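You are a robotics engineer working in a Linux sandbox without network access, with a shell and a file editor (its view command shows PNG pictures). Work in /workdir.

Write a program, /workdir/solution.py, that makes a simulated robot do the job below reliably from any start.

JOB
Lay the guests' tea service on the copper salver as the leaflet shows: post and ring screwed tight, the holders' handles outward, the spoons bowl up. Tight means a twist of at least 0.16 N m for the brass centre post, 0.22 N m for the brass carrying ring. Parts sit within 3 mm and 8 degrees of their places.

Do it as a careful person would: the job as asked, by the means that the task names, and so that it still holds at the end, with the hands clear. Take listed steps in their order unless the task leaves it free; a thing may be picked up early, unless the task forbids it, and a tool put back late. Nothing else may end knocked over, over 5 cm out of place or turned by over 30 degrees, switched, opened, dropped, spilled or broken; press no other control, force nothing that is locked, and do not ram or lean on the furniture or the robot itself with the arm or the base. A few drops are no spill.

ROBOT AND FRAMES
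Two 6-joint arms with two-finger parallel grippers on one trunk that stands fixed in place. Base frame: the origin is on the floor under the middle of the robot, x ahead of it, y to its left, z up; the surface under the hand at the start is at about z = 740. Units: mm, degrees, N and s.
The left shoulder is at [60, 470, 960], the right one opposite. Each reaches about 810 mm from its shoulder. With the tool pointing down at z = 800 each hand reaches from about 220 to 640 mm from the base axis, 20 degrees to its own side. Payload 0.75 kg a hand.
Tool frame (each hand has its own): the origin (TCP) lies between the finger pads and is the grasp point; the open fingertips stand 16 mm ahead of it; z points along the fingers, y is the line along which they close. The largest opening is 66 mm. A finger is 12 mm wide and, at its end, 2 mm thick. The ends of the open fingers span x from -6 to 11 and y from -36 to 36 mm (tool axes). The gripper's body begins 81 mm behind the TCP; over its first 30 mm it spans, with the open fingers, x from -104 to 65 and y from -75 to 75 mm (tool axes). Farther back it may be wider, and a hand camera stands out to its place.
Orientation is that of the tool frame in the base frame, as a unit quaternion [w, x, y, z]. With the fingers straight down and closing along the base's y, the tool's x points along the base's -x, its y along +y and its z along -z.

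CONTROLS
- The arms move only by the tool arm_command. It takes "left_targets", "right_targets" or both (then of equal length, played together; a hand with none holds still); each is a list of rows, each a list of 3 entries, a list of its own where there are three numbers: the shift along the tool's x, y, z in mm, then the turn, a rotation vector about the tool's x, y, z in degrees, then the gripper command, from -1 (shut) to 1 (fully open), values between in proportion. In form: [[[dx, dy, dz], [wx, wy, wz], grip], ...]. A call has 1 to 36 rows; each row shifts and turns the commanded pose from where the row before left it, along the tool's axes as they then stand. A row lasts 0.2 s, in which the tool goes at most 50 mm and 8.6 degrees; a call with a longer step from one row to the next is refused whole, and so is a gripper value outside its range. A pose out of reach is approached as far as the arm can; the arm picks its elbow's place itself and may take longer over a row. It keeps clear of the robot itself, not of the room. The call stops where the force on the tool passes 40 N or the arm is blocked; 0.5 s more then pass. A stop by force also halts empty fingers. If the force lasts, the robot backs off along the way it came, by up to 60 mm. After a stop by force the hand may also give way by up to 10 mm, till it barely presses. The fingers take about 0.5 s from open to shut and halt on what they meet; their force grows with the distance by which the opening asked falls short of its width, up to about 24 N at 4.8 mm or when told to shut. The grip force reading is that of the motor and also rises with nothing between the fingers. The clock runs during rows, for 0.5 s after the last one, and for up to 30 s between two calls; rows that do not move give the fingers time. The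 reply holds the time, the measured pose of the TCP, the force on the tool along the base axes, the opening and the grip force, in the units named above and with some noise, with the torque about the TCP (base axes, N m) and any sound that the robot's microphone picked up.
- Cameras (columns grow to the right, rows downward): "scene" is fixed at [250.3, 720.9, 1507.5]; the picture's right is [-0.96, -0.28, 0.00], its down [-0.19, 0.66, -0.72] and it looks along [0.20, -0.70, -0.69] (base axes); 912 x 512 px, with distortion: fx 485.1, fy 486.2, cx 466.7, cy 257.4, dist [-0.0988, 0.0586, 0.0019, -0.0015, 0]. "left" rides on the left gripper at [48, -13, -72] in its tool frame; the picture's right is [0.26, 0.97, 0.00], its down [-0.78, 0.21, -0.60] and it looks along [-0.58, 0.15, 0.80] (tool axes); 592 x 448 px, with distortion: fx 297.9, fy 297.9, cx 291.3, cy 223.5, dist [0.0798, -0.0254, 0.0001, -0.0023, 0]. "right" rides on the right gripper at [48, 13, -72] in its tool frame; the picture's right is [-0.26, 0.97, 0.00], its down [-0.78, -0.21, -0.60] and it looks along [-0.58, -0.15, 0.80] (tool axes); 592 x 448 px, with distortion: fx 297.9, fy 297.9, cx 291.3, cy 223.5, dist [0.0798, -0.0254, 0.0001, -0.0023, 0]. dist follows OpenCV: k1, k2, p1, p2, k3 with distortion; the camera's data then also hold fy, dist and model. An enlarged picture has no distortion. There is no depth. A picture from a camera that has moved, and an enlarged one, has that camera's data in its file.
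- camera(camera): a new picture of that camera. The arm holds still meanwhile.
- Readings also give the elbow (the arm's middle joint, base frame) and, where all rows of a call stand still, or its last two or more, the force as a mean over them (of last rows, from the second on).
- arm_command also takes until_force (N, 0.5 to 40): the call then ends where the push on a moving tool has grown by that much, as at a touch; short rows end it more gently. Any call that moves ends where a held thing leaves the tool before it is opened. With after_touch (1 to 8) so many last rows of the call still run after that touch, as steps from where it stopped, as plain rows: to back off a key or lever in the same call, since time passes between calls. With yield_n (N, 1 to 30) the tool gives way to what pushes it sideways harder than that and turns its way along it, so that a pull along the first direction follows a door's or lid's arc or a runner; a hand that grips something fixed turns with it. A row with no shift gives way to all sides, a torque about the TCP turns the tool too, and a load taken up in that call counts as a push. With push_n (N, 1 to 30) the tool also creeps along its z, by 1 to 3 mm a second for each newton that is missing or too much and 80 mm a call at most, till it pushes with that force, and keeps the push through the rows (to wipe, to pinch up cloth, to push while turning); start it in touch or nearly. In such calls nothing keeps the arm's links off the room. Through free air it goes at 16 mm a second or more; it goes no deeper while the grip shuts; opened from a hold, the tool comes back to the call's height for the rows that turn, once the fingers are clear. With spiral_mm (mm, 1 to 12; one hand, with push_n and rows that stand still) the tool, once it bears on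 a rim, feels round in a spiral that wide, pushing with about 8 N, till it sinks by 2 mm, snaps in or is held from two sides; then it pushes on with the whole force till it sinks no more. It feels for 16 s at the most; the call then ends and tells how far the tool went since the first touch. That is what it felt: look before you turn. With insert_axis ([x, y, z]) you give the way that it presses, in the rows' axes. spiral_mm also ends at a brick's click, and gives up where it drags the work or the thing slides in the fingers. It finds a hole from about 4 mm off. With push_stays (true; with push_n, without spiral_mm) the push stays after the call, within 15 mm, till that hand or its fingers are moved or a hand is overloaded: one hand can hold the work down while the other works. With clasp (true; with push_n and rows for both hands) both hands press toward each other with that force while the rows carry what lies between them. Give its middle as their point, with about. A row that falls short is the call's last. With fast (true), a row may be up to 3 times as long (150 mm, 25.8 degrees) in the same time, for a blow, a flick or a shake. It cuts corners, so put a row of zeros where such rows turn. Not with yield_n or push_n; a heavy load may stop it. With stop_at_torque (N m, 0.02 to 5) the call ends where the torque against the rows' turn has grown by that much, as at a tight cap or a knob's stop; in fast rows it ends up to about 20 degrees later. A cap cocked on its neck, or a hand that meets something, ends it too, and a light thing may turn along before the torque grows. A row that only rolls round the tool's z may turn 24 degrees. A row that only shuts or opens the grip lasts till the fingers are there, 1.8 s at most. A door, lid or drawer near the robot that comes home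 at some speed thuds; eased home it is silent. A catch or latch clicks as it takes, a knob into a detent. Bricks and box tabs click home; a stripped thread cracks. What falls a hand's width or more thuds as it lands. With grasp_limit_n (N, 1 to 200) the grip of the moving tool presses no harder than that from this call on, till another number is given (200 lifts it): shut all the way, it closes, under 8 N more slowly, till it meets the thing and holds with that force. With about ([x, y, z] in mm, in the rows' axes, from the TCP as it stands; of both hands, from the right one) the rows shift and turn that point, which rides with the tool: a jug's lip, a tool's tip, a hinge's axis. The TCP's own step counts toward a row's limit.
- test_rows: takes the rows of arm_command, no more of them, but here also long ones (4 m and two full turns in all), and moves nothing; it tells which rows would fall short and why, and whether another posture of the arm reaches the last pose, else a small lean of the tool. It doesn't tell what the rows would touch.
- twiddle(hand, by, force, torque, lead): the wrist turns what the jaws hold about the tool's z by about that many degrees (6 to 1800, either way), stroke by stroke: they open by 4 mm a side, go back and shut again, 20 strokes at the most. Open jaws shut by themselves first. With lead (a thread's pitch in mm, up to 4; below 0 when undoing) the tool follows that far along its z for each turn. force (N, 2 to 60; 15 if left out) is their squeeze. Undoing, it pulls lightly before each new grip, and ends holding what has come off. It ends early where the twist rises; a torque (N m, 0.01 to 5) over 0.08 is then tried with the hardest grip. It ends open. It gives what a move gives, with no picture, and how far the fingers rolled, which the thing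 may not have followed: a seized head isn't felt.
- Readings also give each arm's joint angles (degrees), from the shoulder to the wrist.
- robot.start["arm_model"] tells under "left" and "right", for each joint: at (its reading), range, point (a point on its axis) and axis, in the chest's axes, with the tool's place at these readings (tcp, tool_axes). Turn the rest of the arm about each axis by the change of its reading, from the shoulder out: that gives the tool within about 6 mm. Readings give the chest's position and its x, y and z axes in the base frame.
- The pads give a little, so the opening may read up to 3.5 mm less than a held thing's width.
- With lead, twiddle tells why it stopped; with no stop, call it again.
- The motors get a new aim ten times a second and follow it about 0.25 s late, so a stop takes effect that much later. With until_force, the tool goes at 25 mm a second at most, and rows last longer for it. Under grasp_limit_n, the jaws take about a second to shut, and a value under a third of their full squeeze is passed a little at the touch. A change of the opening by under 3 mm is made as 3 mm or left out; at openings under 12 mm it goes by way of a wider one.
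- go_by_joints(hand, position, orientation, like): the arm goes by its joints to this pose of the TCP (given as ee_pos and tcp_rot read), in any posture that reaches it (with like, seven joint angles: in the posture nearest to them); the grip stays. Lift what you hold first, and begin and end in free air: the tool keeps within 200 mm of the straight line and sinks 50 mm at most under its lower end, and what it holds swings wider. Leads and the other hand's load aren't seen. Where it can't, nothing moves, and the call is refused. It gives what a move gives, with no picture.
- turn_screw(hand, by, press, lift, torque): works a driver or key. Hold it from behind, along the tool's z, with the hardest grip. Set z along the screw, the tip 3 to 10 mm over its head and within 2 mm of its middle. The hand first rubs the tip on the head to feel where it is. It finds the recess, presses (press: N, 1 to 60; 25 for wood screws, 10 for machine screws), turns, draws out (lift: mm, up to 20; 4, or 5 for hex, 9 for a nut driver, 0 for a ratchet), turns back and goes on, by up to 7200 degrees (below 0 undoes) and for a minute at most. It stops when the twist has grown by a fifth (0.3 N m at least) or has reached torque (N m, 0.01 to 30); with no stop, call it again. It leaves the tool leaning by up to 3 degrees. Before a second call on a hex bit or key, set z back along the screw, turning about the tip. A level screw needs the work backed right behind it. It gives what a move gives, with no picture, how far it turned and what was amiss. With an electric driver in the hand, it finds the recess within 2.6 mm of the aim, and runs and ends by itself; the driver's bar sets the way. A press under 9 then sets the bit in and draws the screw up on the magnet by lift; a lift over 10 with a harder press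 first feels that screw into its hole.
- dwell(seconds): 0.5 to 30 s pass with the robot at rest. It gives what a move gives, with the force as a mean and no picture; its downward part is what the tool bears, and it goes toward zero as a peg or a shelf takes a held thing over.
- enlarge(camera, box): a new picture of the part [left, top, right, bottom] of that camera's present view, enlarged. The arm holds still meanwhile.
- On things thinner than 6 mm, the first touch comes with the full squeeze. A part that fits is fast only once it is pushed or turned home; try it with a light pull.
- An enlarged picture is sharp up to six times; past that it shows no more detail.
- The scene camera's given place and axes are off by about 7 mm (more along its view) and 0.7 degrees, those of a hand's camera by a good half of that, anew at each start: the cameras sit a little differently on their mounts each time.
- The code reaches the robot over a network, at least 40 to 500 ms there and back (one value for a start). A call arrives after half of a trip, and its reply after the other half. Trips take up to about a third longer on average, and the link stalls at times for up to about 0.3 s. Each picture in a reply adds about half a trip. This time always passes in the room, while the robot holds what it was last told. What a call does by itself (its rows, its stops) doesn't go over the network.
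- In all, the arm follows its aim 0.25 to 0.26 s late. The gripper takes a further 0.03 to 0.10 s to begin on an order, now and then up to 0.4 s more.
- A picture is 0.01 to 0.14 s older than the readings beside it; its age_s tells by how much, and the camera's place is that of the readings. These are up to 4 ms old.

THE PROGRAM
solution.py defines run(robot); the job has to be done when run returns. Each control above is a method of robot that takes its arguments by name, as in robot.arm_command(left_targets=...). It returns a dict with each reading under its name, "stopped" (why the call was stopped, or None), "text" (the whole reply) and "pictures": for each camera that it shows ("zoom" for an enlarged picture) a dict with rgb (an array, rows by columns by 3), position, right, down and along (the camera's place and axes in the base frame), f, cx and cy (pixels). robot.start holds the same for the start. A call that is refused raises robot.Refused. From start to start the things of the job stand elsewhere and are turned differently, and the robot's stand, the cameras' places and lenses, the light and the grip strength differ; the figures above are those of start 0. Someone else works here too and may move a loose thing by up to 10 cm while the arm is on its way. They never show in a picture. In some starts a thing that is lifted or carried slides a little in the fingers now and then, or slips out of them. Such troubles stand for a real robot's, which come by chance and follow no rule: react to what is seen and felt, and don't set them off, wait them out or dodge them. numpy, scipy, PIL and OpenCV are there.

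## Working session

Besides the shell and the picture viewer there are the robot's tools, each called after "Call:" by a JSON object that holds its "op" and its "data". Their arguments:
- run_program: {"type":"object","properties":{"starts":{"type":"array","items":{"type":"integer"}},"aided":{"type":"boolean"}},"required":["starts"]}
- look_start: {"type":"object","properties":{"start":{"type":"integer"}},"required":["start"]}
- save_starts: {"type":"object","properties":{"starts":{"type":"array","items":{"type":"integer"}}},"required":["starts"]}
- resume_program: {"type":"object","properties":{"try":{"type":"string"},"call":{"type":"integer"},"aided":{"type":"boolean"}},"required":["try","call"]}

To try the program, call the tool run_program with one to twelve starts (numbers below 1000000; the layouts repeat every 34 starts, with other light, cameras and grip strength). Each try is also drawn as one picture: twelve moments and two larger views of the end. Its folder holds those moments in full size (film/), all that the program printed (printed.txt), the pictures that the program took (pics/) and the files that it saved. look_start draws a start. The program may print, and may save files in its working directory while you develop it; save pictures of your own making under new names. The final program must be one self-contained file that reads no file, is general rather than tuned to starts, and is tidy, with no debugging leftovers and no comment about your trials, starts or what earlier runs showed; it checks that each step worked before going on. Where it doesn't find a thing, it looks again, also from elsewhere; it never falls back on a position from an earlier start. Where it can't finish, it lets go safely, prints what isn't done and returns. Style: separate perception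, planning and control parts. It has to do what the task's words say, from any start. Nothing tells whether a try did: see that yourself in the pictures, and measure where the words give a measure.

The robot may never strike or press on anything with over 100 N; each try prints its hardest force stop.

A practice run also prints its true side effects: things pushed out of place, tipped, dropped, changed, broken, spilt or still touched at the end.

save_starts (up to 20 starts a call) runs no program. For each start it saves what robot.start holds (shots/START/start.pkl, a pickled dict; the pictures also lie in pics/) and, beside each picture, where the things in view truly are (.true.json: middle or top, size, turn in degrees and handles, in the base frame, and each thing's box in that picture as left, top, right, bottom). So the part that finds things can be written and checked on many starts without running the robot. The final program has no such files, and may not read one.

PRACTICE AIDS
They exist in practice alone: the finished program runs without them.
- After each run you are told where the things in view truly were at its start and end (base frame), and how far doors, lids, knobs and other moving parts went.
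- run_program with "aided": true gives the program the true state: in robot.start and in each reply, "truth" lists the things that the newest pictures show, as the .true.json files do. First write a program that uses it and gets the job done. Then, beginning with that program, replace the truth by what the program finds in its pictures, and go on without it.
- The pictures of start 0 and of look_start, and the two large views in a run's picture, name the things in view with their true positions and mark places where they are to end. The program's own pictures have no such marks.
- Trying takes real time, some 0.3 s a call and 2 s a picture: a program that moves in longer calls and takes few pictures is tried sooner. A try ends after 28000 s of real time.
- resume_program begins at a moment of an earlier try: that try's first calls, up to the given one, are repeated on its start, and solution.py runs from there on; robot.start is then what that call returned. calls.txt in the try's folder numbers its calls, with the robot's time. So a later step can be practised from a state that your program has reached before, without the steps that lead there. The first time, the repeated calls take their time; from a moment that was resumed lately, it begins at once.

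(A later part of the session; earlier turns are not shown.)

```bash
cd /workdir; cat src/e_control.py; cat dev/harness.py; cat dev/lg.sh
```

```text
# ======================================================================================================================
# Control
# ======================================================================================================================

ROW_TIME, MOST_ROWS = 0.2, 36
ROW_SHIFT, ROW_TURN, ROW_ROLL = 47.0, 8.3 * DEG, 23 * DEG       # the most that is asked of one row
BRISK, STEADY, SLOW = 190.0, 70.0, 22.0     # speeds of the tool in mm/s; a turn counts by the arc at TURN_RADIUS
TURN_RADIUS = 300.0
TCP = np.zeros(3)


class Setback(Exception):
    """A step has not gone as planned."""


def strides(hand, way):
    """How far the tool shifts and turns between each two postures of a way."""
    tools = tool_pose(hand, way)
    steps = to_step(inverse(tools[:-1]) @ tools[1:])
    return norm(steps[:, :3]), np.maximum(norm(steps[:, 3:]), np.abs(np.diff(way, axis=0)[:, 5]))


class Arm:
    """One arm, whose soft joints sag under their load and come to rest anywhere in a band about their aim.

    The aim therefore leads each joint by the edge of that band in its direction of travel. `reading` and `aim` are in
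    the motors' terms, `joints` and `tool` in those of the room.
    """

    SAG = np.array([0, 0.15, 0.118, 0.65, 0.3, 0]) * DEG            # for each N m of load
    PLAY = np.array([0.15, 0.17, 0.33, 0.15, 0.18, 0.17]) * DEG     # half the band without a load
    DRAG = np.array([0, 0.085, 0, 0, 0, 0]) * DEG                   # what each N m of load adds to that
    STIR = 0.025 * DEG          # the least change of a joint that is asked for
    JERK = 0.35 * DEG           # the wrist's joints can't make smaller steps than this

    def __init__(self, robot, hand, calibration):
        self.robot, self.hand, self.calibration = robot, hand, calibration
        self.signs = np.where([True, False, False, True, False, True], -SIDE[hand], 1)
        self.aim, self.command, self.trim, self.opening = None, None, np.eye(4), FULL_OPENING
        self.note(robot.start)

    def note(self, reply):
        """Takes the readings of a reply. The joint angles are coarse, so the tool's pose is used to refine them."""
        self.readings = {key[len(self.hand) + 1:]: value for key, value in reply.items() if key.startswith(self.hand)}
        self.gap, self.stopped = self.readings["finger_gap"], reply["stopped"]
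        coarse = np.array(self.readings["joint angles"])[[0, 1, 3, 4, 5, 6]] * DEG * self.signs
        tool = tool_pose(self.hand, coarse)
        spin = Rotation.from_quat(np.roll(self.readings["tcp_rot"], -1)) * Rotation.from_matrix(tool[:3, :3]).inv()
        weights = 1 / np.r_[np.full(3, 0.12), np.full(3, 0.06 * DEG), np.full(6, 0.03 * DEG)]
        rates = np.vstack([jacobian(self.hand, coarse, tool[:3, 3]), np.eye(6)]) * weights[:, None]
        errors = np.r_[self.readings["ee_pos"] - tool[:3, 3], spin.as_rotvec(), np.zeros(6)] * weights
        self.reading = coarse + np.linalg.lstsq(rates, errors, rcond=None)[0]

    @property
    def joints(self):
        return self.reading + self.calibration.joint_errors(self.hand, self.reading)

    @property
    def tool(self):
        return self.trim @ tool_pose(self.hand, self.joints)

    def call(self, control, **arguments):
        try:
            return getattr(self.robot, control)(**arguments)
        except self.robot.Refused as refusal:
            self.aim = None
            raise Setback(f"the {self.hand} arm refused: {refusal}") from refusal

    def picture(self):
        picture = self.call("enlarge", camera=self.hand, box=[0, 0, 592, 448])["pictures"]["zoom"]
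        return View(self.hand, picture, self.reading, self.gap)

    def agree_with(self, view):
        """Takes the view's word for where the tool is, as long as the arm stays near."""
        self.trim = view.tool @ inverse(tool_pose(self.hand, self.joints))

    def anchor(self):
        """Makes the aim known again, by an absolute move to where the arm stands."""
        aim = self.aim_for(self.reading)
        pose = tool_pose(self.hand, aim)
        self.note(self.call("go_by_joints", hand=self.hand, position=pose[:3, 3].tolist(), like=self.readings["joint angles"],
                            orientation=np.roll(Rotation.from_matrix(pose[:3, :3]).as_quat(), 1).tolist()))
        self.aim, self.command = aim, pose

    def send(self, aims):
        """Commands the joint angles, in a row or more each. The robot takes rounded rows, so each makes up for the last."""
        if self.aim is None:
            self.anchor()
        aims = np.vstack([self.aim, aims])
        shifts, turns = strides(self.hand, aims)
        counts = np.maximum(shifts / ROW_SHIFT, turns / np.where(np.diff(aims, axis=0)[:, :5].any(1), ROW_TURN, ROW_ROLL))
        aims = np.vstack([np.linspace(one, other, int(count) + 2)[1:] for one, other, count in zip(aims, aims[1:], counts)])
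        for first in range(0, len(aims), MOST_ROWS):
            part, rows = aims[first:first + MOST_ROWS], []
            for pose in tool_pose(self.hand, part):
                step = to_step(inverse(self.command) @ pose)
                rows.append([step[:3].round(1).tolist(), (step[3:] / DEG).round(2).tolist(),
                             float(2 * self.opening / FULL_OPENING - 1)])
                self.command = self.command @ to_pose(np.r_[rows[-1][0], np.multiply(rows[-1][1], DEG)])
            self.note(self.call("arm_command", **{f"{self.hand}_targets": rows}))
            self.aim = None if self.stopped else part[-1]
            if self.stopped:
                raise Setback(f"the {self.hand} arm was stopped: {self.stopped}")

    def aim_for(self, reading, lead=0.0):
        """The aim at which the joints stand at the reading: in the middle of their bands, or so many half bands on."""
        torques = weight_torques(self.hand, reading)
        return reading - self.SAG * torques + lead * (self.PLAY + self.DRAG * np.abs(torques))

    def follow(self, way, speed, pressing=False, urge=1.0):
        """Moves along a way of joint angles, easing in and out; `urge` scales the lead of the aims.

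        Unless it is pressing on something, the arm ends with its aims in the middle of their bands, where the joints
        don't creep.
        """
        way = np.vstack([self.joints, way])
        shifts, turns = strides(self.hand, way)
        travel = np.r_[0, np.cumsum(np.maximum(shifts, TURN_RADIUS * turns))]
        ramp = 3 if travel[-1] > 4 * speed * ROW_TIME else 1
        count = int(travel[-1] / (speed * ROW_TIME)) + ramp
        pace = np.minimum(np.minimum(np.arange(count), np.arange(count)[::-1]) + 1, ramp)
        way = np.column_stack([np.interp(travel[-1] * np.cumsum(pace) / pace.sum(), travel, joint) for joint in way.T])
        reached, headings, aims = self.reading, np.zeros(6), []
        for goal in way - self.calibration.joint_errors(self.hand, way - self.joints + self.reading):
            moving = np.abs(goal - reached) > self.STIR
            headings, reached = np.where(moving, np.sign(goal - reached), headings), np.where(moving, goal, reached)
            aims.append(self.aim_for(reached, urge * headings))
        self.send(aims if pressing else aims + [aims[-1], self.aim_for(reached)])

    def way_along(self, tools, point=TCP, stiffness=JERK):
        """Joint angles that take a point of the tool along with the poses.

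        A joint of the wrist that would move less than `stiffness` stays, and the arm makes up for it.
        """
        tools = inverse(self.trim) @ tools
        way = np.unwrap(np.vstack([self.joints, joints_for(self.hand, within_reach(self.hand, tools, point)[0])]), axis=0)[1:]
        if not np.isfinite(way).all():
            raise Setback(f"the {self.hand} arm can't reach")
        still = 3 + np.flatnonzero(np.abs(way - self.joints).max(0)[3:] < stiffness)
        way[:, still] = self.joints[still]
        for joints, goal in zip(way, carry(tools, point)):
            for _ in range(2):
                at = carry(tool_pose(self.hand, joints), point)
                joints[:3] += np.linalg.solve(jacobian(self.hand, joints, at)[:3, :3], goal - at)
        return way

    def slide(self, tool, speed=STEADY, point=TCP, stiffness=JERK, pressing=False):
        """Moves straight to a pose of the tool."""
        count = int(norm(tool[:3, 3] - self.tool[:3, 3]) / 4) + 3
        self.follow(self.way_along(between(self.tool, tool, count)[1:], point, stiffness), speed, pressing)

    def settle(self, tool, point=TCP, tolerances=(0.7, 1.2, 0.7)):
        """Brings a point of the tool to its place by the waist, shoulder and elbow, each to within its tolerance.

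        The shoulder moves on its own, as it shakes the other joints loose.
        """
        urge, asked = np.ones(6), np.zeros(6)
        for _ in range(10):
            change = self.way_along(tool[None], point, np.inf)[0] - self.joints
            levers = norm(jacobian(self.hand, self.joints, carry(self.tool, point))[:3, :3].T)
            due = np.abs(change[:3]) * levers > tolerances
            if not due.any():
                return
            urge += np.clip(0.5 * change * np.sign(asked) / (self.aim_for(self.reading, 1) - self.aim_for(self.reading)), -0.2, 0.2)
            asked = change * np.r_[[0, 1, 0] if due[1] else due, 0, 0, 0]
            self.follow(self.joints + asked, SLOW, urge=urge)

    def dip(self, tool, point, beyond):
        """Lowers a point of the tool onto its place, and `beyond` it, by the shoulder alone, which is the truest way."""
        self.settle(tool, point, (0.35, np.inf, 0.45))
        goal = self.joints
        goal[1] = (self.way_along(tool[None], point, np.inf)[0, 1]
                   + beyond / norm((carry(tool, point) - SHOULDER[self.hand])[:2]))
        self.follow(goal, SLOW, pressing=True)

    def twist(self, axis, angle, press):
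        """Turns the tool clockwise about the upright through a point, pressing `press` down. Returns the torque."""
        spins = np.linspace(0, -angle, int(angle / (8 * DEG)) + 2)[1:]
        tools = shift(z=-press) @ turned_about(axis, spins[:, None] * UP) @ self.tool
        self.follow(self.way_along(tools, stiffness=2 * DEG), BRISK, pressing=True)
        return self.readings["torque"][2]

    def roll(self, angle):
        """Rolls the free hand about its own axis."""
        self.send(self.aim_for(self.reading) + np.outer([0, angle], np.eye(6)[5]))

    def relax(self):
        """Stops pressing on whatever the hand touches."""
        self.send([self.aim_for(self.reading)])

    def set_opening(self, opening):
        self.opening = opening
        self.send([self.aim_for(self.reading) if self.aim is None else self.aim])
# ---------------------------------------------------------------- dev harness
import sys, pickle, time, io, traceback, os
np.set_printoptions(suppress=True, linewidth=220, precision=2)
class _P(pickle.Pickler):
    def persistent_id(s, o):
        if isinstance(o, Kind): return 'kind:' + o.name
        if isinstance(o, Tap): return 'robot'
class _U(pickle.Unpickler):
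    def persistent_load(s, i): return s.robot if i == 'robot' else {k.name: k for k in KINDS}[i[5:]]
    def find_class(s, m, n): return globals()[n] if n in ('Job','World','Arm','Thing','Calibration','View','Grasp','Place','Transfer') else super().find_class(m, n)
def dump(o, f):
    for c in (Job, World, Arm, Thing, Calibration, View, Grasp, Place, Transfer):
        c.__module__ = 'devmod'; setattr(sys.modules.setdefault('devmod', type(sys)('devmod')), c.__name__, c)
    with open(f, 'wb') as h: _P(h).dump(o)
def load(f, robot=None):
    u = _U(open(f, 'rb')); u.robot = robot; return u.load()
class Tap:
    def __init__(s, robot): s.robot, s.start, s.Refused, s.n, s.last, s.t, s.verbose = robot, robot.start, robot.Refused, 0, robot.start, 0, False
    def __getattr__(s, name):
        def call(**k):
            s.n += 1
            r = getattr(s.robot, name)(**k)
            if 'time_s' in r: s.last, s.t = r, r['time_s']
            if r.get('pictures'): s.pic = list(r['pictures'].values())[0]
            if r.get('stopped') or 'sound' in r or 'heard' in r.get('text', '') or s.verbose: log('  !', name, r.get('stopped'), [l for l in r['text'].split('\n') if not l.startswith(('left', 'right', 'chest', 'time'))])
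            return r
        return call
TAP = None
def log(*a): print(f'[{TAP.n} {TAP.t:.0f}s {time.process_time():.0f}c]' if TAP else '', *a, flush=True)
def pstr(p): return f'{p[:3,3].round(1)} t{tilt_of(p)/DEG:.1f} y{yaw_of(p)/DEG:.0f}'
def sstr(p): return to_step(p) / [1, 1, 1, DEG, DEG, DEG]
def wrap_fn(owner, name, after=None, before=None):
    f = getattr(owner, name) if owner else globals()[name]
    def g(*a, **k):
        if before: before(*a, **k)
        r = f(*a, **k)
        if after: after(r, *a, **k)
        return r
    setattr(owner, name, g) if owner else globals().__setitem__(name, g)
def overlay(view, rgb, items, k=1.5):
    im = cv2.resize(np.ascontiguousarray(rgb[..., ::-1]), None, fx=k, fy=k, interpolation=cv2.INTER_CUBIC); b = inverse(view.camera)
    for shape, pose, col in items:
        s = view.visible_edges(shape, b @ pose, [(a, b @ c) for a, c, _ in items if c is not pose], 6 / k)
        for p in view.project(carry(b @ pose, s[:, :3])): cv2.circle(im, tuple((((p + .5) * k - .5) * 16).astype(int).tolist()), 11, col, -1, cv2.LINE_AA, 4)
    return im
def world_items(w): return [(SALVER, w.calibration.salver(), (255, 0, 255)), (MAT, w.calibration.mat(), (255, 0, 255))] + [(t.kind.shape, t.pose, (0, 255, 0)) for t in w.things]
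def checkpoint(job, extra=None):
    v, job.world.views = job.world.views, []
    dump((job, extra), f'state_{TAP.n}.pkl'); job.world.views = v; log('checkpoint', TAP.n)
def trace():
    def pic(v, arm):
        v.call = TAP.n; cv2.imwrite(f'look_{TAP.n}.png', TAP.pic['rgb'][..., ::-1])
    wrap_fn(Arm, 'picture', pic)
    def loc(r, w, v, held=None):
        log(' locate', v.hand, r, 'mat', w.calibration.state[32:] / [1, 1, DEG, 1, 1, DEG], 'trim', sstr(inverse(tool_pose(v.hand, v.joints + w.calibration.joint_errors(v.hand, v.joints))) @ v.tool), 'tool', v.tool[:3, 3].round())
    def loc0(w, v, held=None):
        dump((w.calibration, w.things, held, v.hand, v.joints, v.opening, v.focal, v.centre), f'look_{v.call}.pkl')
    wrap_fn(World, 'locate', loc, loc0)
    wrap_fn(None, 'refine', lambda r, w, vs, kind, pose, *a, **k: log('  refine', kind.name, pstr(r[0]), 'moved', (r[0][:3, 3] - pose[:3, 3]).round(1), 'sup', round(support(r[1]), 2), r[1].round().tolist()))
    last = {}
    wrap_fn(None, 'fit_thing', lambda r, *a, **k: last.update(m=r[1], p=r[0]))
    wrap_fn(None, 'fit_held', lambda r, w, v, kind, ih: log('  held', kind.name, *(('change', sstr(r @ inverse(ih)).round(1), 'foot', r[:3, 3].round(1), pstr(v.tool @ r)) if r is not None else ('NOT SEEN',)), 'sup', round(support(last['m']), 2), last['m'].round().tolist(), 'gap', v.opening))
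    wrap_fn(None, 'fit_seated', lambda r, w, vs, kind, pose, *a, **k: log('  seated', kind.name, pstr(r[0]), 'moved', (r[0][:3, 3] - pose[:3, 3]).round(1), 'sup', round(support(r[1]), 2), r[1].round().tolist()))
    wrap_fn(None, 'vanished', lambda r, *a: r and log('  VANISHED', [(t.kind.name, pstr(t.pose)) for t in r]))
    wrap_fn(None, 'recognise', lambda r, w, lo, hi, a: log('RECOGNISE', lo, hi, a, len(w.views), 'views; missing', [k.name for k in w.missing()], *([f'\n    T {t.kind.name} {t.middle.round()} t{tilt_of(t.pose)/DEG:.0f} {t.place}' for t in w.things if not hasattr(t, 'told') and not setattr(t, 'told', 1)])))
    def po(r, w, t, *a):
        l = min(inverse(w.calibration.salver() @ LAYOUT[t.kind]) @ t.pose, key=lambda p: norm(p[:3, 3])); h = t.kind.height / 2 * UP
        log('PLACE', t.kind.name, r, 'off', (carry(l, h) - h).round(1), f'tilt {tilt_of(l)/DEG:.1f} yaw {yaw_of(l)/DEG:.0f}')
    wrap_fn(World, 'place_of', po)
    wrap_fn(Job, 'fill', None, lambda job, kind, name: (checkpoint(job), log('FILL', kind.name, name)))
    wrap_fn(Setback, '__init__', lambda r, s, m: log('SETBACK', m))
    def sl(r, arm, tool, speed=STEADY, point=TCP, *a, **k):
        log('   slide', speed, 'err', carry(arm.tool, point) - carry(tool, point), sstr(inverse(tool) @ arm.tool)[3:], 'F', arm.readings['wrist_force'])
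    wrap_fn(Arm, 'slide', sl)
    n0 = [0]
    wrap_fn(Arm, 'settle', lambda r, arm, tool, point=TCP, *a, **k: log('   settle', TAP.n - n0[0], 'err', carry(arm.tool, point) - carry(tool, point)), lambda *a, **k: n0.__setitem__(0, TAP.n))
    wrap_fn(Arm, 'dip', lambda r, arm, tool, point, b: log('   dip err', carry(arm.tool, point) - carry(tool, point), 'F', arm.readings['wrist_force']))
    wrap_fn(Arm, 'twist', lambda r, arm, ax, ang, p: log('   twist', round(ang / DEG), r, 'roll', round(arm.reading[5] / DEG), arm.tool[:3, 3], 'F', arm.readings['wrist_force'], arm.gap))
    wrap_fn(Job, 'lower', lambda r, *a: log('  LOWER short', round(r, 1)))
    wrap_fn(Arm, 'set_opening', lambda r, arm, o, **k: log('   grip', o, 'gap', arm.gap, arm.readings['grasp_force']))
    wrap_fn(None, 'plan_transfer', lambda r, *a: log('plan', r and (r.thing.kind.name, pstr(r.thing.pose), r.hand, round(r.cost, 1), r.via and r.via.pose[:3, 3])))
    wrap_fn(None, 'plan_grip', lambda r, w, p, *a: log(' grip', r and (r[0], 'w', grasps_of(p.thing.kind)[r[0]].width, r[1][:3, 3], r[1][:3, 2])))
    wrap_fn(None, 'plan_release', lambda r, c, h, g, *a: log(' release', r and (r[0].name, pstr(r[1]), (r[1] @ g.pose)[:3, 2])))
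def trace_follow():
    st={}
    def b(arm,way,*a,**k): st['q']=arm.joints; st['r']=arm.reading; st['t']=TAP.t
    def a(r,arm,way,speed,*a,**k):
        g=np.atleast_2d(way)[-1]; log('      f',round(speed),'want',(g-st['q'])/DEG,'err',(arm.joints-g)/DEG)
    wrap_fn(Arm,'follow',a,b)
true_run = run
def resume(robot, path):
    job, _ = load(path, robot)
    job.lay(); job.finish(); log('DUE', [(k.name, n) for k, n in job.due()])
def main(robot): true_run(robot)
def run(robot):
    global TAP
    sys.stdout = open('out.txt', 'w'); TAP = Tap(robot); trace()
    try: main(TAP)
    except Exception: traceback.print_exc(file=sys.stdout)
    log('end')
#!/bin/bash
# lg.sh RUN [brief|mid|all] [from] [to]
f=/workdir/runs/$1/out.txt; m=${2:-brief}
case $m in
brief) p='FILL|PLACE|SETBACK|RECOG|    T |VANISH|NOT SEEN|  ! |Trace|Error|  File|DUE|Not done|laid|Giving|end$|LOWER';;
mid) p='FILL|PLACE|SETBACK|RECOG|    T |VANISH|  ! |Trace|Error|  File|DUE|Not done|laid|Giving|end$|LOWER|plan|held|seated|refine|grip|release|False';;
all) p='.';;
esac
awk -v a=${3:-0} -v b=${4:-99999} '{ if (match($0,/^\[[0-9]+ /)) n=substr($0,2,RLENGTH-2)+0; if (n>=a && n<=b) print }' $f | grep -E "$p" | sed -e 's/np.float64//g; s/np.int64//g; s/array//g; s/  */ /g; s/ [0-9]*c\]/]/' | cut -c1-${W:-170}
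```

```bash
cd /workdir; for s in 0 4; do echo "=== $s"; cat runs/027_start$s/printed.txt | tail -20; done; for s in 7 15 23 2; do echo "=== $s"; cat runs/027_start$s/printed.txt | tail -30; done
```

```text
=== 0
=== 4
=== 7
=== 15
=== 23
=== 2
```

```bash
cd /workdir; dev/lg.sh 027_start0 brief | tail -40; echo ======; dev/lg.sh 027_start4 brief | tail -40
```

```text
[300 508s] RECOGNISE [-66.03 -84.47] [93.97 75.53] True 5 views; missing [] 
 T post [494. 66. 826.] t1 0
[300 508s] FILL post 0
[333 556s] PLACE post 0 off [-0.2 -0.1 -1.1] tilt 0.1 yaw -93
[333 556s] FILL dish 0
[367 608s] LOWER short 0.3
[372 612s] PLACE dish 0 off [0.7 0.2 0.2] tilt 0.5 yaw 0
[372 612s] FILL ring 0
[401 674s] LOWER short -1.0
[406 678s] PLACE ring None off [-122.8 -156.9 -146.1] tilt 99.0 yaw 64
[406 678s] FILL ring 0
[439 738s] LOWER short -0.9
[444 742s] PLACE ring None off [-136.5 -85.2 -128.3] tilt 0.7 yaw -145
[444 742s] FILL ring 0
[467 783s] LOWER short -3.8
[472 789s] PLACE ring None off [-132.4 -143. -131.5] tilt 0.9 yaw -85
[472 789s] FILL ring 0
[504 848s] LOWER short -2.5
[509 853s] PLACE ring None off [-135.9 -85.2 -126.2] tilt 0.2 yaw 5
[509 853s] FILL ring 0
[531 892s] LOWER short 0.2
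[536 899s] PLACE ring None off [-134.4 -84.9 -126. ] tilt 0.1 yaw 3
[536 899s] FILL ring 0
[573 952s] LOWER short -1.3
[578 957s] PLACE ring None off [-132.9 -132.2 -130.7] tilt 0.8 yaw -58
[578 957s] FILL ring 0
[613 1012s] LOWER short -1.3
[618 1016s] PLACE ring None off [-143.7 108.9 -126.1] tilt 0.3 yaw 2
[618 1016s] FILL ring 0
[648 1066s] LOWER short 3.8
[709 1154s] SETBACK the ring isn't where it was
[719 1174s] PLACE ring 0 off [ 0.2 -0.6 3. ] tilt 0.9 yaw -24
[719 1174s] RECOGNISE [-46.96 -99.4 ] [113.04 60.6 ] True 3 views; missing [] 
 T ring [510. 60. 908.] t1 0
[719 1174s] FILL ring 0
[719 1174s] SETBACK there is no ring to be had
[719 1174s] FILL ring 0
[719 1174s] SETBACK there is no ring to be had
Not done: 1 x ring, 4 x holder, 4 x glass, 4 x lid, 4 x spoon
[720 1183s] end
======
 T lid [622. -93. 770.] t0 None 
 T glass [442. 536. 795.] t0 None 
 T glass [529. 539. 795.] t1 None 
 T post [554. 24. 814.] t0 None 
 T ring [459. 56. 759.] t99 None 
 T glass [670. 650. 766.] t86 None
[80 234s] RECOGNISE [-200. -445.] [262. 485.] False 30 views; missing [] 
 T glass [356. 674. 764.] t87 None
[80 234s] FILL post 0
[103 288s] LOWER short -0.9
[108 294s] PLACE post None off [-130.4 -257.2 -12. ] tilt 0.4 yaw 4
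[108 294s] FILL post 0
[142 343s] LOWER short 3.1
[270 514s] PLACE post 0 off [ 0.5 -0.3 -1.1] tilt 0.4 yaw -162
[270 514s] FILL dish 0
[301 562s] LOWER short 0.5
[306 566s] PLACE dish 0 off [ 0.9 0.2 -0.5] tilt 0.9 yaw 0
[306 566s] FILL ring 0
[322 610s] LOWER short -0.6
[327 615s] PLACE ring None off [ -80.3 -179.9 -147.5] tilt 100.4 yaw -62
[327 615s] FILL ring 0
[327 615s] SETBACK there is no ring to be had
[327 615s] FILL ring 0
[327 615s] SETBACK there is no ring to be had
[327 615s] FILL ring 0
[327 615s] SETBACK there is no ring to be had
[327 615s] FILL ring 0
[327 615s] SETBACK there is no ring to be had
[327 615s] FILL ring 0
[327 615s] SETBACK there is no ring to be had
[327 615s] FILL ring 0
[327 615s] SETBACK there is no ring to be had
[327 615s] FILL ring 0
[327 615s] SETBACK there is no ring to be had
[327 615s] FILL ring 0
[327 615s] SETBACK there is no ring to be had
[327 615s] FILL ring 0
[327 615s] SETBACK there is no ring to be had
Not done: 1 x ring, 4 x holder, 4 x glass, 4 x lid, 4 x spoon
[329 623s] end
```

```bash
cd /workdir; cat src/d_planning.py
```

```text
# ======================================================================================================================
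# Planning
# ======================================================================================================================

JOINT_LOW = np.array([-130, -95, 19, -110, 9, -166]) * DEG
JOINT_HIGH = np.array([130, 69, 166, 110, 121, 166]) * DEG
JOINT_EASE = np.array([10, 6, 22, 50, 23, 20]) * DEG       # nearer than this to a limit, a posture is less welcome
LONGEST_SPAN, EASY_SPAN = 604.0, 596.0                      # from the shoulder to the wrist
CARRY_HEIGHT = 852.0                                        # over all loose things but the post, wherever they may be
HOVER = 12.0                                                # over the rim that a thing is put into
RELAY_COST = 4.0                                            # of setting a thing down and taking it anew
CLOSE_COST = 8.0                                            # of a pose that leaves next to no room


def strain(joints):
    """A cost that grows towards the limits of the joints; infinite beyond them."""
    room = np.minimum(joints - JOINT_LOW, JOINT_HIGH - joints)
    return np.where(np.all(room > 0, -1), np.sum(np.maximum(1 - room / JOINT_EASE, 0) ** 2, -1), np.inf)


def within_reach(hand, tools, point=np.zeros(3), span=LONGEST_SPAN):
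    """The tool pose(s), leaned about a point of the tool as far as the arm's length demands, and those leans."""
    pivot = carry(tools, point)
    to_wrist, to_shoulder = wrist_of(tools) - pivot, SHOULDER[hand] - pivot
    a, b = norm(to_wrist), norm(to_shoulder)
    lean = np.maximum(np.arccos(np.clip(np.sum(to_wrist * to_shoulder, -1) / (a * b), -1, 1))
                      - np.arccos(np.clip((a * a + b * b - span ** 2) / (2 * a * b), -1, 1)), 0)
    return turned_about(pivot, unit(np.cross(to_wrist, to_shoulder)) * lean[..., None]) @ tools, lean


def between(start, end, count):
    """Poses along the straight way from one pose to another, both included."""
    share = np.linspace(0, 1, count)[:, None]
    poses = start @ to_pose(share * to_step(inverse(start) @ end))
    poses[:, :3, 3] = start[:3, 3] + share * (end[:3, 3] - start[:3, 3])
    return poses


class Clutter:
    """All that the arm has to keep clear of: a height map grown by several margins, and the column on the salver.

    The column's dish overhangs, so it is kept as a table of distances by radius and height instead. `close` is the
    cost of going very close to things.
    """

    STEP, LOW, SIZE = 2.5, np.array([0.0, -700.0]), np.array([400, 640])
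    MARGINS = (0, 2.5, 5, 7.5, 10, 15)

    def __init__(self, world, without=None, unseen=0.0, close=CLOSE_COST):
        self.finger_costs = np.array([np.inf, close, 2, 0.8, 0.3, 0.1, 0])          # by the number of margins that are kept
        self.body_costs = np.array([np.inf, np.inf, close, 3, 1.2, 0.4, 0])
        mat, salver = world.calibration.mat(), world.calibration.salver()
        column = [thing for thing in world.others(without) if thing.place is not None and thing.kind in (POST, DISH, RING)]
        self.axis, free = salver[:3, 3].astype(np.float32), np.ones((64, 220), np.uint8)
        for thing in column:
            free[self.column_cells(carry(thing.pose, thing.kind.fine_skin))] = 0
        self.column = cv2.distanceTransform(free, cv2.DIST_L2, 5)
        cells = np.column_stack(grid(*(low + self.STEP * np.arange(size) for low, size in zip(self.LOW, self.SIZE)), [0]))
        tops = np.maximum(self.surroundings(world, cells), unseen)
        points = np.vstack([carry(salver, SALVER_SKIN), carry(mat, MAT_SKIN)] + [
            carry(thing.pose, thing.kind.skin) for thing in world.others(without) if thing not in column])
        np.maximum.at(tops, self.cells(points), points[:, 2])
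        tops, ground = (layer.reshape(self.SIZE).astype(np.float32) for layer in (tops, world.level(cells)))
        self.maps = []
        for margin in self.MARGINS:
            disc = cv2.getStructuringElement(cv2.MORPH_ELLIPSE, (2 * int(margin / self.STEP) + 1,) * 2)
            self.maps.append(np.maximum(cv2.dilate(tops, disc) + margin, cv2.dilate(ground, disc) + 0.4 * margin - 1.2).ravel())

    @staticmethod
    def surroundings(world, cells):
        """The heights of the robot's own stand, of the leaflet, and of what else may stand behind the mat."""
        back = inverse(world.calibration.mat())
        x, y, _ = carry(back, cells).T
        beside = [points[:, 1].min() - 12 for points in (carry(back @ thing.pose, thing.kind.hull) for thing in world.things)
                  if points[:, 0].max() > LEAFLET_FOOT and points[:, 1].min() > 100]
        leaflet = (x > LEAFLET_FOOT) & (y > LEAFLET_SPAN[0]) & (y < min(beside + [LEAFLET_SPAN[1]]))
        return np.max([np.where(leaflet, np.minimum(TABLE_Z + 2.5 * (x - LEAFLET_FOOT), 1020), 0),
                       np.where((x > LEAFLET_FOOT - 15) & (y <= LEAFLET_SPAN[0] - 100), TABLE_Z + 50, 0),
                       np.where(cells[:, 0] < 178, 838, 0)]
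                      + [np.where(norm(cells[:, :2] - shoulder[:2]) < 95, 1030, 0) for shoulder in SHOULDER.values()], 0)

    def cells(self, points):
        i, j = (np.clip((points[..., axis] - np.float32(self.LOW[axis])) * np.float32(1 / self.STEP) + np.float32(0.5),
                        0, int(self.SIZE[axis]) - 1).astype(np.int32) for axis in (X, Y))
        return i * int(self.SIZE[1]) + j

    def column_cells(self, points):
        x, y, z = (points[..., axis] - self.axis[axis] for axis in (X, Y, Z))
        return np.minimum(np.sqrt(x * x + y * y) + 0.5, 63).astype(np.int32), np.clip(z + 0.5, 0, 219).astype(np.int32)

    def margins_kept(self, points, sag=0.0):
        """For each set of points, how many of the margins all of them keep."""
        cells, heights = self.cells(points), points[..., 2] - np.float32(sag)
        kept, live = np.full(len(points), len(self.maps)), np.arange(len(points))
        for heightmap in self.maps[::-1]:
            live = live[np.any(heights[live] < heightmap[cells[live]], 1)]
            kept[live] -= 1
        gap = self.column[self.column_cells(points[kept > 0])].min(1, initial=99)
        kept[kept > 0] = np.minimum(kept[kept > 0], np.searchsorted(self.MARGINS, gap - 1))
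        return kept

    def room(self, hand, joints, openings, load=np.zeros((0, 3)), stride=1):
        """The margins that the fingers and their load keep, and those that the rest of the arm keeps."""
        frames = joint_frames(hand, joints)
        tools = frames[-1].astype(np.float32)
        finger, kept = FINGER_SKIN[::stride].astype(np.float32), []
        for side in (1, -1):
            moved = tools @ shift(y=side * np.broadcast_to(openings, len(tools)) / 2).astype(np.float32)
            kept.append(self.margins_kept(carry(moved, finger * np.float32([1, side, 1]))))
        kept.append(self.margins_kept(carry(tools, load.astype(np.float32))))
        body = np.concatenate([carry(tools, BODY_SKIN[hand][::stride].astype(np.float32)),
                               carry(frames[3].astype(np.float32), FOREARM_SKIN[::stride].astype(np.float32))], 1)
        return np.min(kept, 0), self.margins_kept(body, 3.0)

    def cost(self, hand, joints, openings):
        costs = np.zeros(len(joints))
        for stride in (13, 1):
            live = np.isfinite(costs)
            fingers, body = self.room(hand, joints[live], openings[live], stride=stride)
            costs[live] = self.finger_costs[fingers] + self.body_costs[body]
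        return costs


class Grasp:
    """One or many ways to hold a thing: the tool's pose in the thing's frame, and what goes with it.

    The fingers come from `back` behind it with that `opening`, pass the thing's side for the last `depth` of the way,
    and close to the `width`.
    """

    def __init__(self, *fields):
        self.fields = [np.asarray(field) for field in fields]
        self.pose, self.width, self.opening, self.back, self.depth, self.cost = self.fields

    def __getitem__(self, index):
        return Grasp(*(field[index] for field in self.fields))

    def shifted_to(self, pose):
        return Grasp(pose, *self.fields[1:])

    @property
    def coaxial(self):
        """Whether it will do for screwing: the tool's axis is the thing's, and a hoop isn't held edge to edge."""
        point, along = self.pose[..., :3, 3], self.pose[..., :3, 2]
        return (along[..., 2] < -np.cos(6 * DEG)) & (norm(point[..., :2] + 4 * along[..., :2]) < 3) & (self.width < 30)


def touches(kind, pose, opening, margin):
    """Whether the gripper at a pose in the thing's frame comes within the margin of the thing."""
    points = carry(inverse(pose), kind.skin).astype(np.float32)
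    near = on_finger(points[(np.abs(points[:, 0]) < 32) & (points[:, 2] < FINGERTIP + 3)], opening)
    return (FINGER.contains(near[near[:, 1] > -3], margin).any()
            or any(body.contains(points[points[:, 2] < -62], 6).any() for body in GRIPPER_BODY.values()))


@functools.cache
def grasps_of(kind):
    """The grasps in which only the pads touch a thing of the kind; for a round one, those with one heading."""
    pitches = np.r_[np.arange(-60, 61, 5), 68, 76, np.arange(90, 271, 18), -76, -68] * DEG
    rows = []
    for site in kind.sites:
        opening = site.opening
        nearby = kind.fine_skin[norm(kind.fine_skin - site.point) < opening / 2 + 35]
        for heading, pitch in itertools.product(site.headings, pitches):
            poses = (shift(*site.point) @ turn(Z, heading - np.pi / 2) @ shift(np.arange(-6, 7, 2) if site.slack else [0])
                     @ turn(Y, np.pi + pitch) @ shift(-site.aside, 0, site.depth - FINGERTIP))
            (width, middle), pose = min(((pinch(carry(inverse(pose), nearby), opening), pose) for pose in poses),
                                        key=lambda option: option[0][0])
            pose = pose @ shift(y=middle * (site.slack > 0))
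            if width < site.width + site.slack + 0.5 and not any(touches(kind, pose @ shift(z=-gap), opening, 1.5) for gap in (0, 25)):
                back = max(40, FINGERTIP + 15 - carry(inverse(pose), kind.hull)[:, 2].min())
                rows.append((pose, max(width, site.width), opening, back, site.depth + 8, site.hold + site.swivel * abs(wrap(pitch))))
    return Grasp(*zip(*rows))


def handling_costs(clutter, hand, poses, grasps, depth):
    """The cost of taking a thing from each of the poses, or of leaving it there, with each of the grasps.

    `depth` is how far the thing has to move straight up or down there.
    """
    tools = poses[:, None] @ grasps.pose
    costs = np.where(tools[..., 2, 2] < -0.15, 0.3 * (1 + tools[..., 2, 2]) + 2 * np.abs(tools[..., 2, 1]), np.inf)
    live = np.nonzero(np.isfinite(costs))
    costs[live] += strain(joints_for(hand, within_reach(hand, tools[live])[0]))
    for share_back, rise, most_lean in ((0, 0, 2), (0, depth, 3), (0, depth + HOVER, 5), (0.5, 0, 4), (1, 0, 8)):
        live = np.nonzero(np.isfinite(costs))
        for part in np.array_split(np.arange(len(live[0])), len(live[0]) // 500 + 1):
            index = live[0][part], live[1][part]
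            station, lean = within_reach(hand, shift(z=rise) @ tools[index] @ shift(z=-share_back * grasps.back[index[1]]))
            joints = joints_for(hand, station)
            cost = np.where(lean < most_lean * DEG, 0.2 * strain(joints) + lean / (most_lean * DEG), np.inf)
            fine = np.isfinite(cost)
            if (rise != depth or not rise) and fine.any():
                cost[fine] += (0.4 if share_back or rise else 1) * clutter.cost(hand, joints[fine], grasps.opening[index[1]][fine])
            costs[index] += cost
    return costs


class Place:
    """Where a thing may be put: its pose, the turns about its axis that will do, with their costs, and its depth.

    A thing with a `foot` of some radius may be let go slightly tipped, and then settles by itself.
    """

    def __init__(self, pose, depth=0.0, spins=(0.0,), spin_costs=0.0, name=None, threaded=False, foot=0.0):
        self.pose, self.depth, self.name, self.threaded, self.foot = pose, depth, name, threaded, foot
        self.poses, self.pose_costs = pose @ turn(Z, spins), np.broadcast_to(spin_costs, len(spins))

    def allow_tipping(self):
        tips = shift(z=self.foot * np.sin(TIP)) @ turn(Z, circle(6)) @ turn(X, TIP) @ turn(Z, -circle(6))
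        self.poses = np.vstack([self.poses, *(self.pose @ tips[:, None] @ inverse(self.pose) @ self.poses)])
        self.pose_costs, self.foot = np.concatenate([self.pose_costs] + 6 * [self.pose_costs + 1.0]), 0.0

    def costs(self, clutter, hand, grasps):
        costs = handling_costs(clutter, hand, self.poses, grasps, self.depth) + self.pose_costs[:, None]
        return costs + np.where(grasps.coaxial, 40 * (np.pi - tilt_of(grasps.pose)), np.inf) if self.threaded else costs


TIP = 5 * DEG
FEET = {HOLDER: 20.0, GLASS: 17.5, LID: 29.0}
ANY_SPIN = circle(24)
DEPTHS = {POST: 10.0, DISH: 44.0, RING: 10.0, HOLDER: 7.0, GLASS: 22.0, LID: 6.0, SPOON: 40.0}


def places_for(world, kind):
    """The places of a kind on the salver, from the hardest to reach to the easiest.

    A thing that goes into another one is aimed halfway between its true place and the other's mouth.
    """
    poses, below = world.calibration.salver() @ LAYOUT[kind], {GLASS: HOLDER, LID: GLASS}.get(kind)
    for thing in world.of_kind(below):
        if thing.place is not None:
            poses[thing.place, :2, 3] = (poses[thing.place, :2, 3] + carry(thing.pose, below.height * UP)[:2]) / 2
    spins = np.zeros(1) if kind is HOLDER else circle(24 if kind.period else 48)
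    spin_costs = 0.8 * np.abs(wrap(spins - SPOON_SPIN, np.pi)) * (kind is SPOON)
    places = [Place(pose, DEPTHS[kind], spins, spin_costs, name, kind in TIGHT, FEET.get(kind, 0.0))
              for name, pose in enumerate(poses)]
    shoulders = [SHOULDER["right"]] if kind is SPOON else SHOULDER.values()
    return sorted(places, key=lambda place: -min(norm(place.pose[:2, 3] - shoulder[:2]) for shoulder in shoulders))


def on_salver(world, thing):
    return norm(thing.middle[:2] - world.calibration.salver()[:2, 3]) < SALVER_RADIUS


def origin_of(world, thing):
    """The place that a thing is to be taken from. An upright spoon turns a little to suit the fingers."""
    kind, upright = thing.kind, tilt_of(thing.pose) < 20 * DEG
    if kind is SPOON and upright:
        spins = np.arange(-75, 91, 15) * DEG
        return Place(thing.pose, DEPTHS[kind], spins, 1.5 * spins ** 2)
    return Place(thing.pose, DEPTHS[kind] * on_salver(world, thing), (0.0,) if kind.period else ANY_SPIN)


def free_spots(world, thing, radius):
    """Spots on the mat with so much room about them, apart from the thing; those first that both hands reach."""
    mat, salver = world.calibration.mat(), world.calibration.salver()
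    others = np.vstack([carry(other.pose, other.kind.hull) for other in world.others(thing)] + [carry(mat, MAT_SKIN)])
    spots = carry(mat, np.column_stack(grid(*(np.arange(low + radius + 4, high - radius - 4, 12)
                                              for low, high in MAT_EXTENT.T), [0])))
    free = np.minimum(cKDTree(others[:, :2]).query(spots[:, :2])[0], norm(spots[:, :2] - salver[:2, 3]) - SALVER_RADIUS)
    farthest = np.max([norm(spots[:, :2] - shoulder[:2]) for shoulder in SHOULDER.values()], 0)
    order = np.argsort(farthest - 3 * np.minimum(free - radius, 45))
    chosen = []
    for spot in spots[order[free[order] > radius + 10]]:
        if len(chosen) < 12 and all(norm(spot - other) > 50 for other in chosen):
            chosen.append(spot)
    return np.reshape(chosen, (-1, 3))


def stopovers(world, thing, lean=0):
    """Free places where the thing may be set down with that lean, to be taken anew."""
    kind = thing.kind
    if lean:
        spots = free_spots(world, thing, kind.shape.radius)[:4]
        return [Place(pose, 0.0, (0.0,) if kind.period else ANY_SPIN)
                for pose in stood(kind, rest_turns(kind, lean)[::5], spots, spots[:, 2]).reshape(-1, 4, 4)]
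    if kind is SPOON:
        return [Place(pose, DEPTHS[kind], ANY_SPIN) for pose in world.empty_sockets()]
    return [Place(shift(*spot), 0.0, circle(12) if kind.period else ANY_SPIN)
            for spot in free_spots(world, thing, norm(kind.hull[:, :2]).max())]


def last_resorts(world, thing, pose):
    """The place that a held thing came from, and free places where it may be left with the lean that it has at the pose."""
    spots, turns = free_spots(world, thing, thing.kind.shape.radius), turn(Z, circle(8)) @ shift(*-pose[:3, 3]) @ pose
    return [origin_of(world, thing)] + [Place(pose) for pose in stood(thing.kind, turns, spots, spots[:, 2]).reshape(-1, 4, 4)]


class Transfer:
    """A plan to take a thing with one hand and put it down; `via` is the place, if that isn't yet its own."""

    def __init__(self, cost, thing=None, hand=None, via=None, grasp_costs=None, tipping=False):
        self.cost, self.thing, self.hand, self.via, self.grasp_costs = cost, thing, hand, via, grasp_costs
        self.tipping, self.grasp = tipping, None

    def misgivings(self):
        """The costs that a failure with the chosen grasp adds to all grasps, most to those like it."""
        if self.grasp is None:
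            return 1.0
        steps = to_step(inverse(self.grasp.pose) @ grasps_of(self.thing.kind).pose)
        return 0.3 + 1.2 * np.exp(-norm(steps[:, :3]) / 15 - norm(steps[:, 3:]) / (25 * DEG))


def plan_transfer(world, things, place, penalties, close):
    """The best way to bring one of the things to the place, or at least nearer to it; None if there is none.

    `penalties` maps a thing and a hand to the cost of each grasp that earlier failures add; `close` is as for Clutter.
    """
    kind = things[0].kind
    grasps, clutters = grasps_of(kind), {thing: Clutter(world, thing, close=close) for thing in things}
    taking = {(thing, hand): origin_of(world, thing).costs(clutters[thing], hand, grasps).min(0) + grasps.cost
              + penalties.get((thing, hand), 0) for thing in things for hand in SIDE}
    ease = {thing: min(taking[thing, hand].min() for hand in SIDE) for thing in things}
    things = sorted((thing for thing in things if np.isfinite(ease[thing])), key=ease.get)
    if not things:
        return None
    if kind is SPOON:
        # A spoon in a tube bars the way to the stands behind it, so the awkward ones go first.
        things = [max(things, key=lambda thing: ease[thing] + 99 * on_salver(world, thing))]
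    clutter = clutters[things[0]] if len(things) == 1 else Clutter(world, close=close)
    leaving = {hand: place.costs(clutter, hand, grasps).min(0) for hand in SIDE}
    tipping = place.foot and min((costs + grasps.cost).min() for costs in leaving.values()) > 2.5
    if tipping:
        place.allow_tipping()
        leaving = {hand: place.costs(clutter, hand, grasps).min(0) for hand in SIDE}
    best = min((Transfer((taking[thing, hand] + leaving[hand]).min(), thing, hand, None, leaving[hand], tipping)
                for thing in things for hand in SIDE), key=lambda plan: plan.cost)
    for thing in things:
        if ease[thing] + RELAY_COST > best.cost or thing.place is not None:
            break
        for via in stopovers(world, thing):
            there = {hand: via.costs(clutters[thing], hand, grasps) for hand in SIDE}
            if not kind.period:
                there = {hand: costs.min(0, keepdims=True) for hand, costs in there.items()}
            onward = np.min([(there[hand] + leaving[hand] + grasps.cost).min(1) for hand in SIDE], 0)
            for hand in SIDE:
                totals = (there[hand] + taking[thing, hand]).min(1) + onward + RELAY_COST
                if totals.min() < best.cost:
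                    spin = totals.argmin()
                    stop = Place(via.poses[spin], via.depth) if kind.period else via
                    best = Transfer(totals.min(), thing, hand, stop, there[hand][spin])
            if best.cost < 2 * RELAY_COST:
                return best
    if np.isfinite(best.cost):
        return best
    return plan_righting(world, things, taking, clutters) if things[0].place is None else None


def plan_righting(world, things, taking, clutters):
    """A transfer that leaves one of the things upright, or else lying so that it can be set upright; or None."""
    best, grasps = Transfer(np.inf), grasps_of(things[0].kind)
    from_the_top = np.where(tilt_of(grasps.pose) > 117 * DEG, grasps.cost, np.inf)
    for thing in things:
        for lean in (lean for lean in thing.kind.rests if lean * DEG < tilt_of(thing.pose) + 10 * DEG and lean < 110):
            for via in stopovers(world, thing, lean):
                if norm(via.pose[:2, 3] - thing.pose[:2, 3]) < 30 and not lean or best.cost < lean / 10:
                    continue
                there = {hand: via.costs(clutters[thing], hand, grasps).min(0) for hand in SIDE}
                onward = min((costs + from_the_top).min() for costs in there.values()) + lean / 10
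                best = min([best] + [Transfer((there[hand] + taking[thing, hand]).min() + onward, thing, hand, via, there[hand])
                                     for hand in SIDE], key=lambda plan: plan.cost)
    return best if np.isfinite(best.cost) else None


def plan_grip(world, plan, penalty, near=None):
    """The grasp for a transfer and the tool's pose for it, if need be near a given one; None if there is none."""
    origin, grasps = origin_of(world, plan.thing), grasps_of(plan.thing.kind)
    costs = origin.costs(Clutter(world, plan.thing), plan.hand, grasps) + grasps.cost + plan.grasp_costs + penalty
    tools = origin.poses[:, None] @ grasps.pose
    if near is not None:
        costs += 4 * norm(to_step(inverse(near) @ tools)[..., 3:]) + 0.02 * norm(tools[..., :3, 3] - near[:3, 3])
    spin, index = np.unravel_index(costs.argmin(), costs.shape)
    return (index, tools[spin, index]) if np.isfinite(costs.min()) else None


def plan_release(clutter, hand, grasp, places, near=None):
    """The first of the places that a held thing can be put in, and its pose there; None if there is none."""
    for place in places:
        costs = place.costs(clutter, hand, grasp[None])[:, 0]
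        if near is not None:
            costs += 4 * norm(to_step(inverse(near) @ place.poses @ grasp.pose)[..., 3:])
        if np.isfinite(costs.min()):
            return place, place.poses[costs.argmin()]
    return None


def rising(hand, joints, lift):
    """The joint angles along a straight lift; the tool leans where the arm would be too short."""
    start = tool_pose(hand, joints)
    span = np.linspace(max(norm(wrist_of(start) - SHOULDER[hand]), EASY_SPAN), EASY_SPAN, 12)
    tools = within_reach(hand, shift(*np.linspace(np.zeros(3), lift, 12).T) @ start, span=span)[0]
    way = np.unwrap(np.vstack([joints, joints_for(hand, tools)[1:]]), axis=0)
    way = way[:np.argmax(np.r_[np.isnan(way).any(1), True])]
    return np.clip(way, np.minimum(JOINT_LOW, joints), np.maximum(JOINT_HIGH, joints))


def plan_route(clutter, hand, start, goal, opening, load=np.zeros((0, 3)), lowest=CARRY_HEIGHT):
    """Legs of joint angles from start to goal: up, across and down, as low as is free; None if no height is."""
    def kept(leg):
        return np.minimum(*clutter.room(hand, leg, opening, load))

    def way_up(joints, height):
        tool = tool_pose(hand, joints)
        rise = max(0, height - carry(tool, np.vstack([[0, opening / 2, FINGERTIP], [0, -opening / 2, FINGERTIP], load]))[:, 2].min())
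        drifts = np.zeros(2), 0.3 * unit(tool[:2, 3] - clutter.axis[:2]), -0.6 * tool[:2, 2]
        ways = [rising(hand, joints, rise * np.r_[drift, 1]) for drift in drifts]
        way, margins = max(((way, kept(way)) for way in ways), key=lambda option: (option[1].min(), option[1].mean()))
        return way if margins.min() >= min(margins[0], 4) else None

    for height in np.arange(lowest, 1130, 22):
        up, down = way_up(start, height), way_up(goal, height)
        if up is not None and down is not None:
            across = np.linspace(up[-1], down[-1], int(np.abs(down[-1] - up[-1]).max() / (1.5 * DEG)) + 3)
            if kept(across).min() == len(clutter.MARGINS):
                return [up, across, down[::-1]]
    return None


SIGHT_SPAN, SIGHT_CELLS = np.array([0.88, 0.66]), 41        # the tangents of half the cameras' angles of view


@functools.cache
def sight_of(hand):
    """Which directions of a hand's camera the open fingers leave free."""
    rays = np.column_stack(grid(*(np.linspace(-span, span, SIGHT_CELLS) for span in SIGHT_SPAN), [1]))
    hidden = fingers_hide(carry(CAMERA_MOUNT[hand], 300 * rays), CAMERA_MOUNT[hand][:3, 3], FULL_OPENING, 5)
    return np.pad(~hidden.reshape(SIGHT_CELLS, SIGHT_CELLS)[1:-1, 1:-1], 1)


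def coverage(hand, cameras, spots):
    """How well, from 0 to 1, a camera at each of the poses shows what stands at each of the spots."""
    shown = 1
    for height in (0, 45):
        ahead = carry(inverse(cameras), spots + height * UP)
        slant = ahead[..., :2] / np.maximum(ahead[..., 2:], 1) / SIGHT_SPAN
        index = np.round((np.clip(slant, -1, 1) + 1) * (SIGHT_CELLS - 1) / 2).astype(int)
        shown = shown * sight_of(hand)[index[..., 0], index[..., 1]]
    distance = norm(spots - cameras[..., None, :3, 3])
    steepness = (cameras[..., None, 2, 3] - spots[:, 2]) / distance
    return shown * np.clip((450 - distance) / 170, 0, 1) * np.clip((steepness - 0.45) / 0.25, 0, 1)


def plan_look(clutter, hand, joints, spots, needs, earlier=(), distances=(220, 340)):
    """The posture whose picture does most for the spots' needs, and its gain.

    It keeps away from the places of the earlier views' cameras.
    """
    count = 5000
    targets = spots[RANDOM.choice(len(spots), count, p=needs / needs.sum())]
    azimuth, spin, slant, distance = RANDOM.uniform([0, 0, 0, distances[0]], [2 * np.pi, 2 * np.pi, 0.8, distances[1]],
                                                    (count, 4)).T
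    cameras = (shift(*targets.T) @ turn(Z, azimuth) @ turn(Y, np.pi + slant) @ turn(Z, spin) @ shift(z=-distance)
               @ turn(X, -20 * DEG))
    postures = joints_for(hand, cameras @ inverse(CAMERA_MOUNT[hand]))
    live = np.flatnonzero(strain(postures) < 0.5)[:600]
    live = live[np.minimum(*clutter.room(hand, postures[live], FULL_OPENING)) == len(clutter.MARGINS)]
    if not len(live):
        return None, 0.0
    gains = coverage(hand, cameras[live], spots) @ needs
    merits = gains * (1 - 0.05 * np.abs(postures[live] - joints).max(1))
    for view in earlier:
        merits *= np.clip(norm(cameras[live, :3, 3] - view.camera[:3, 3]) / 120, 0.3, 1)
    return postures[live[merits.argmax()]], gains[merits.argmax()]
```

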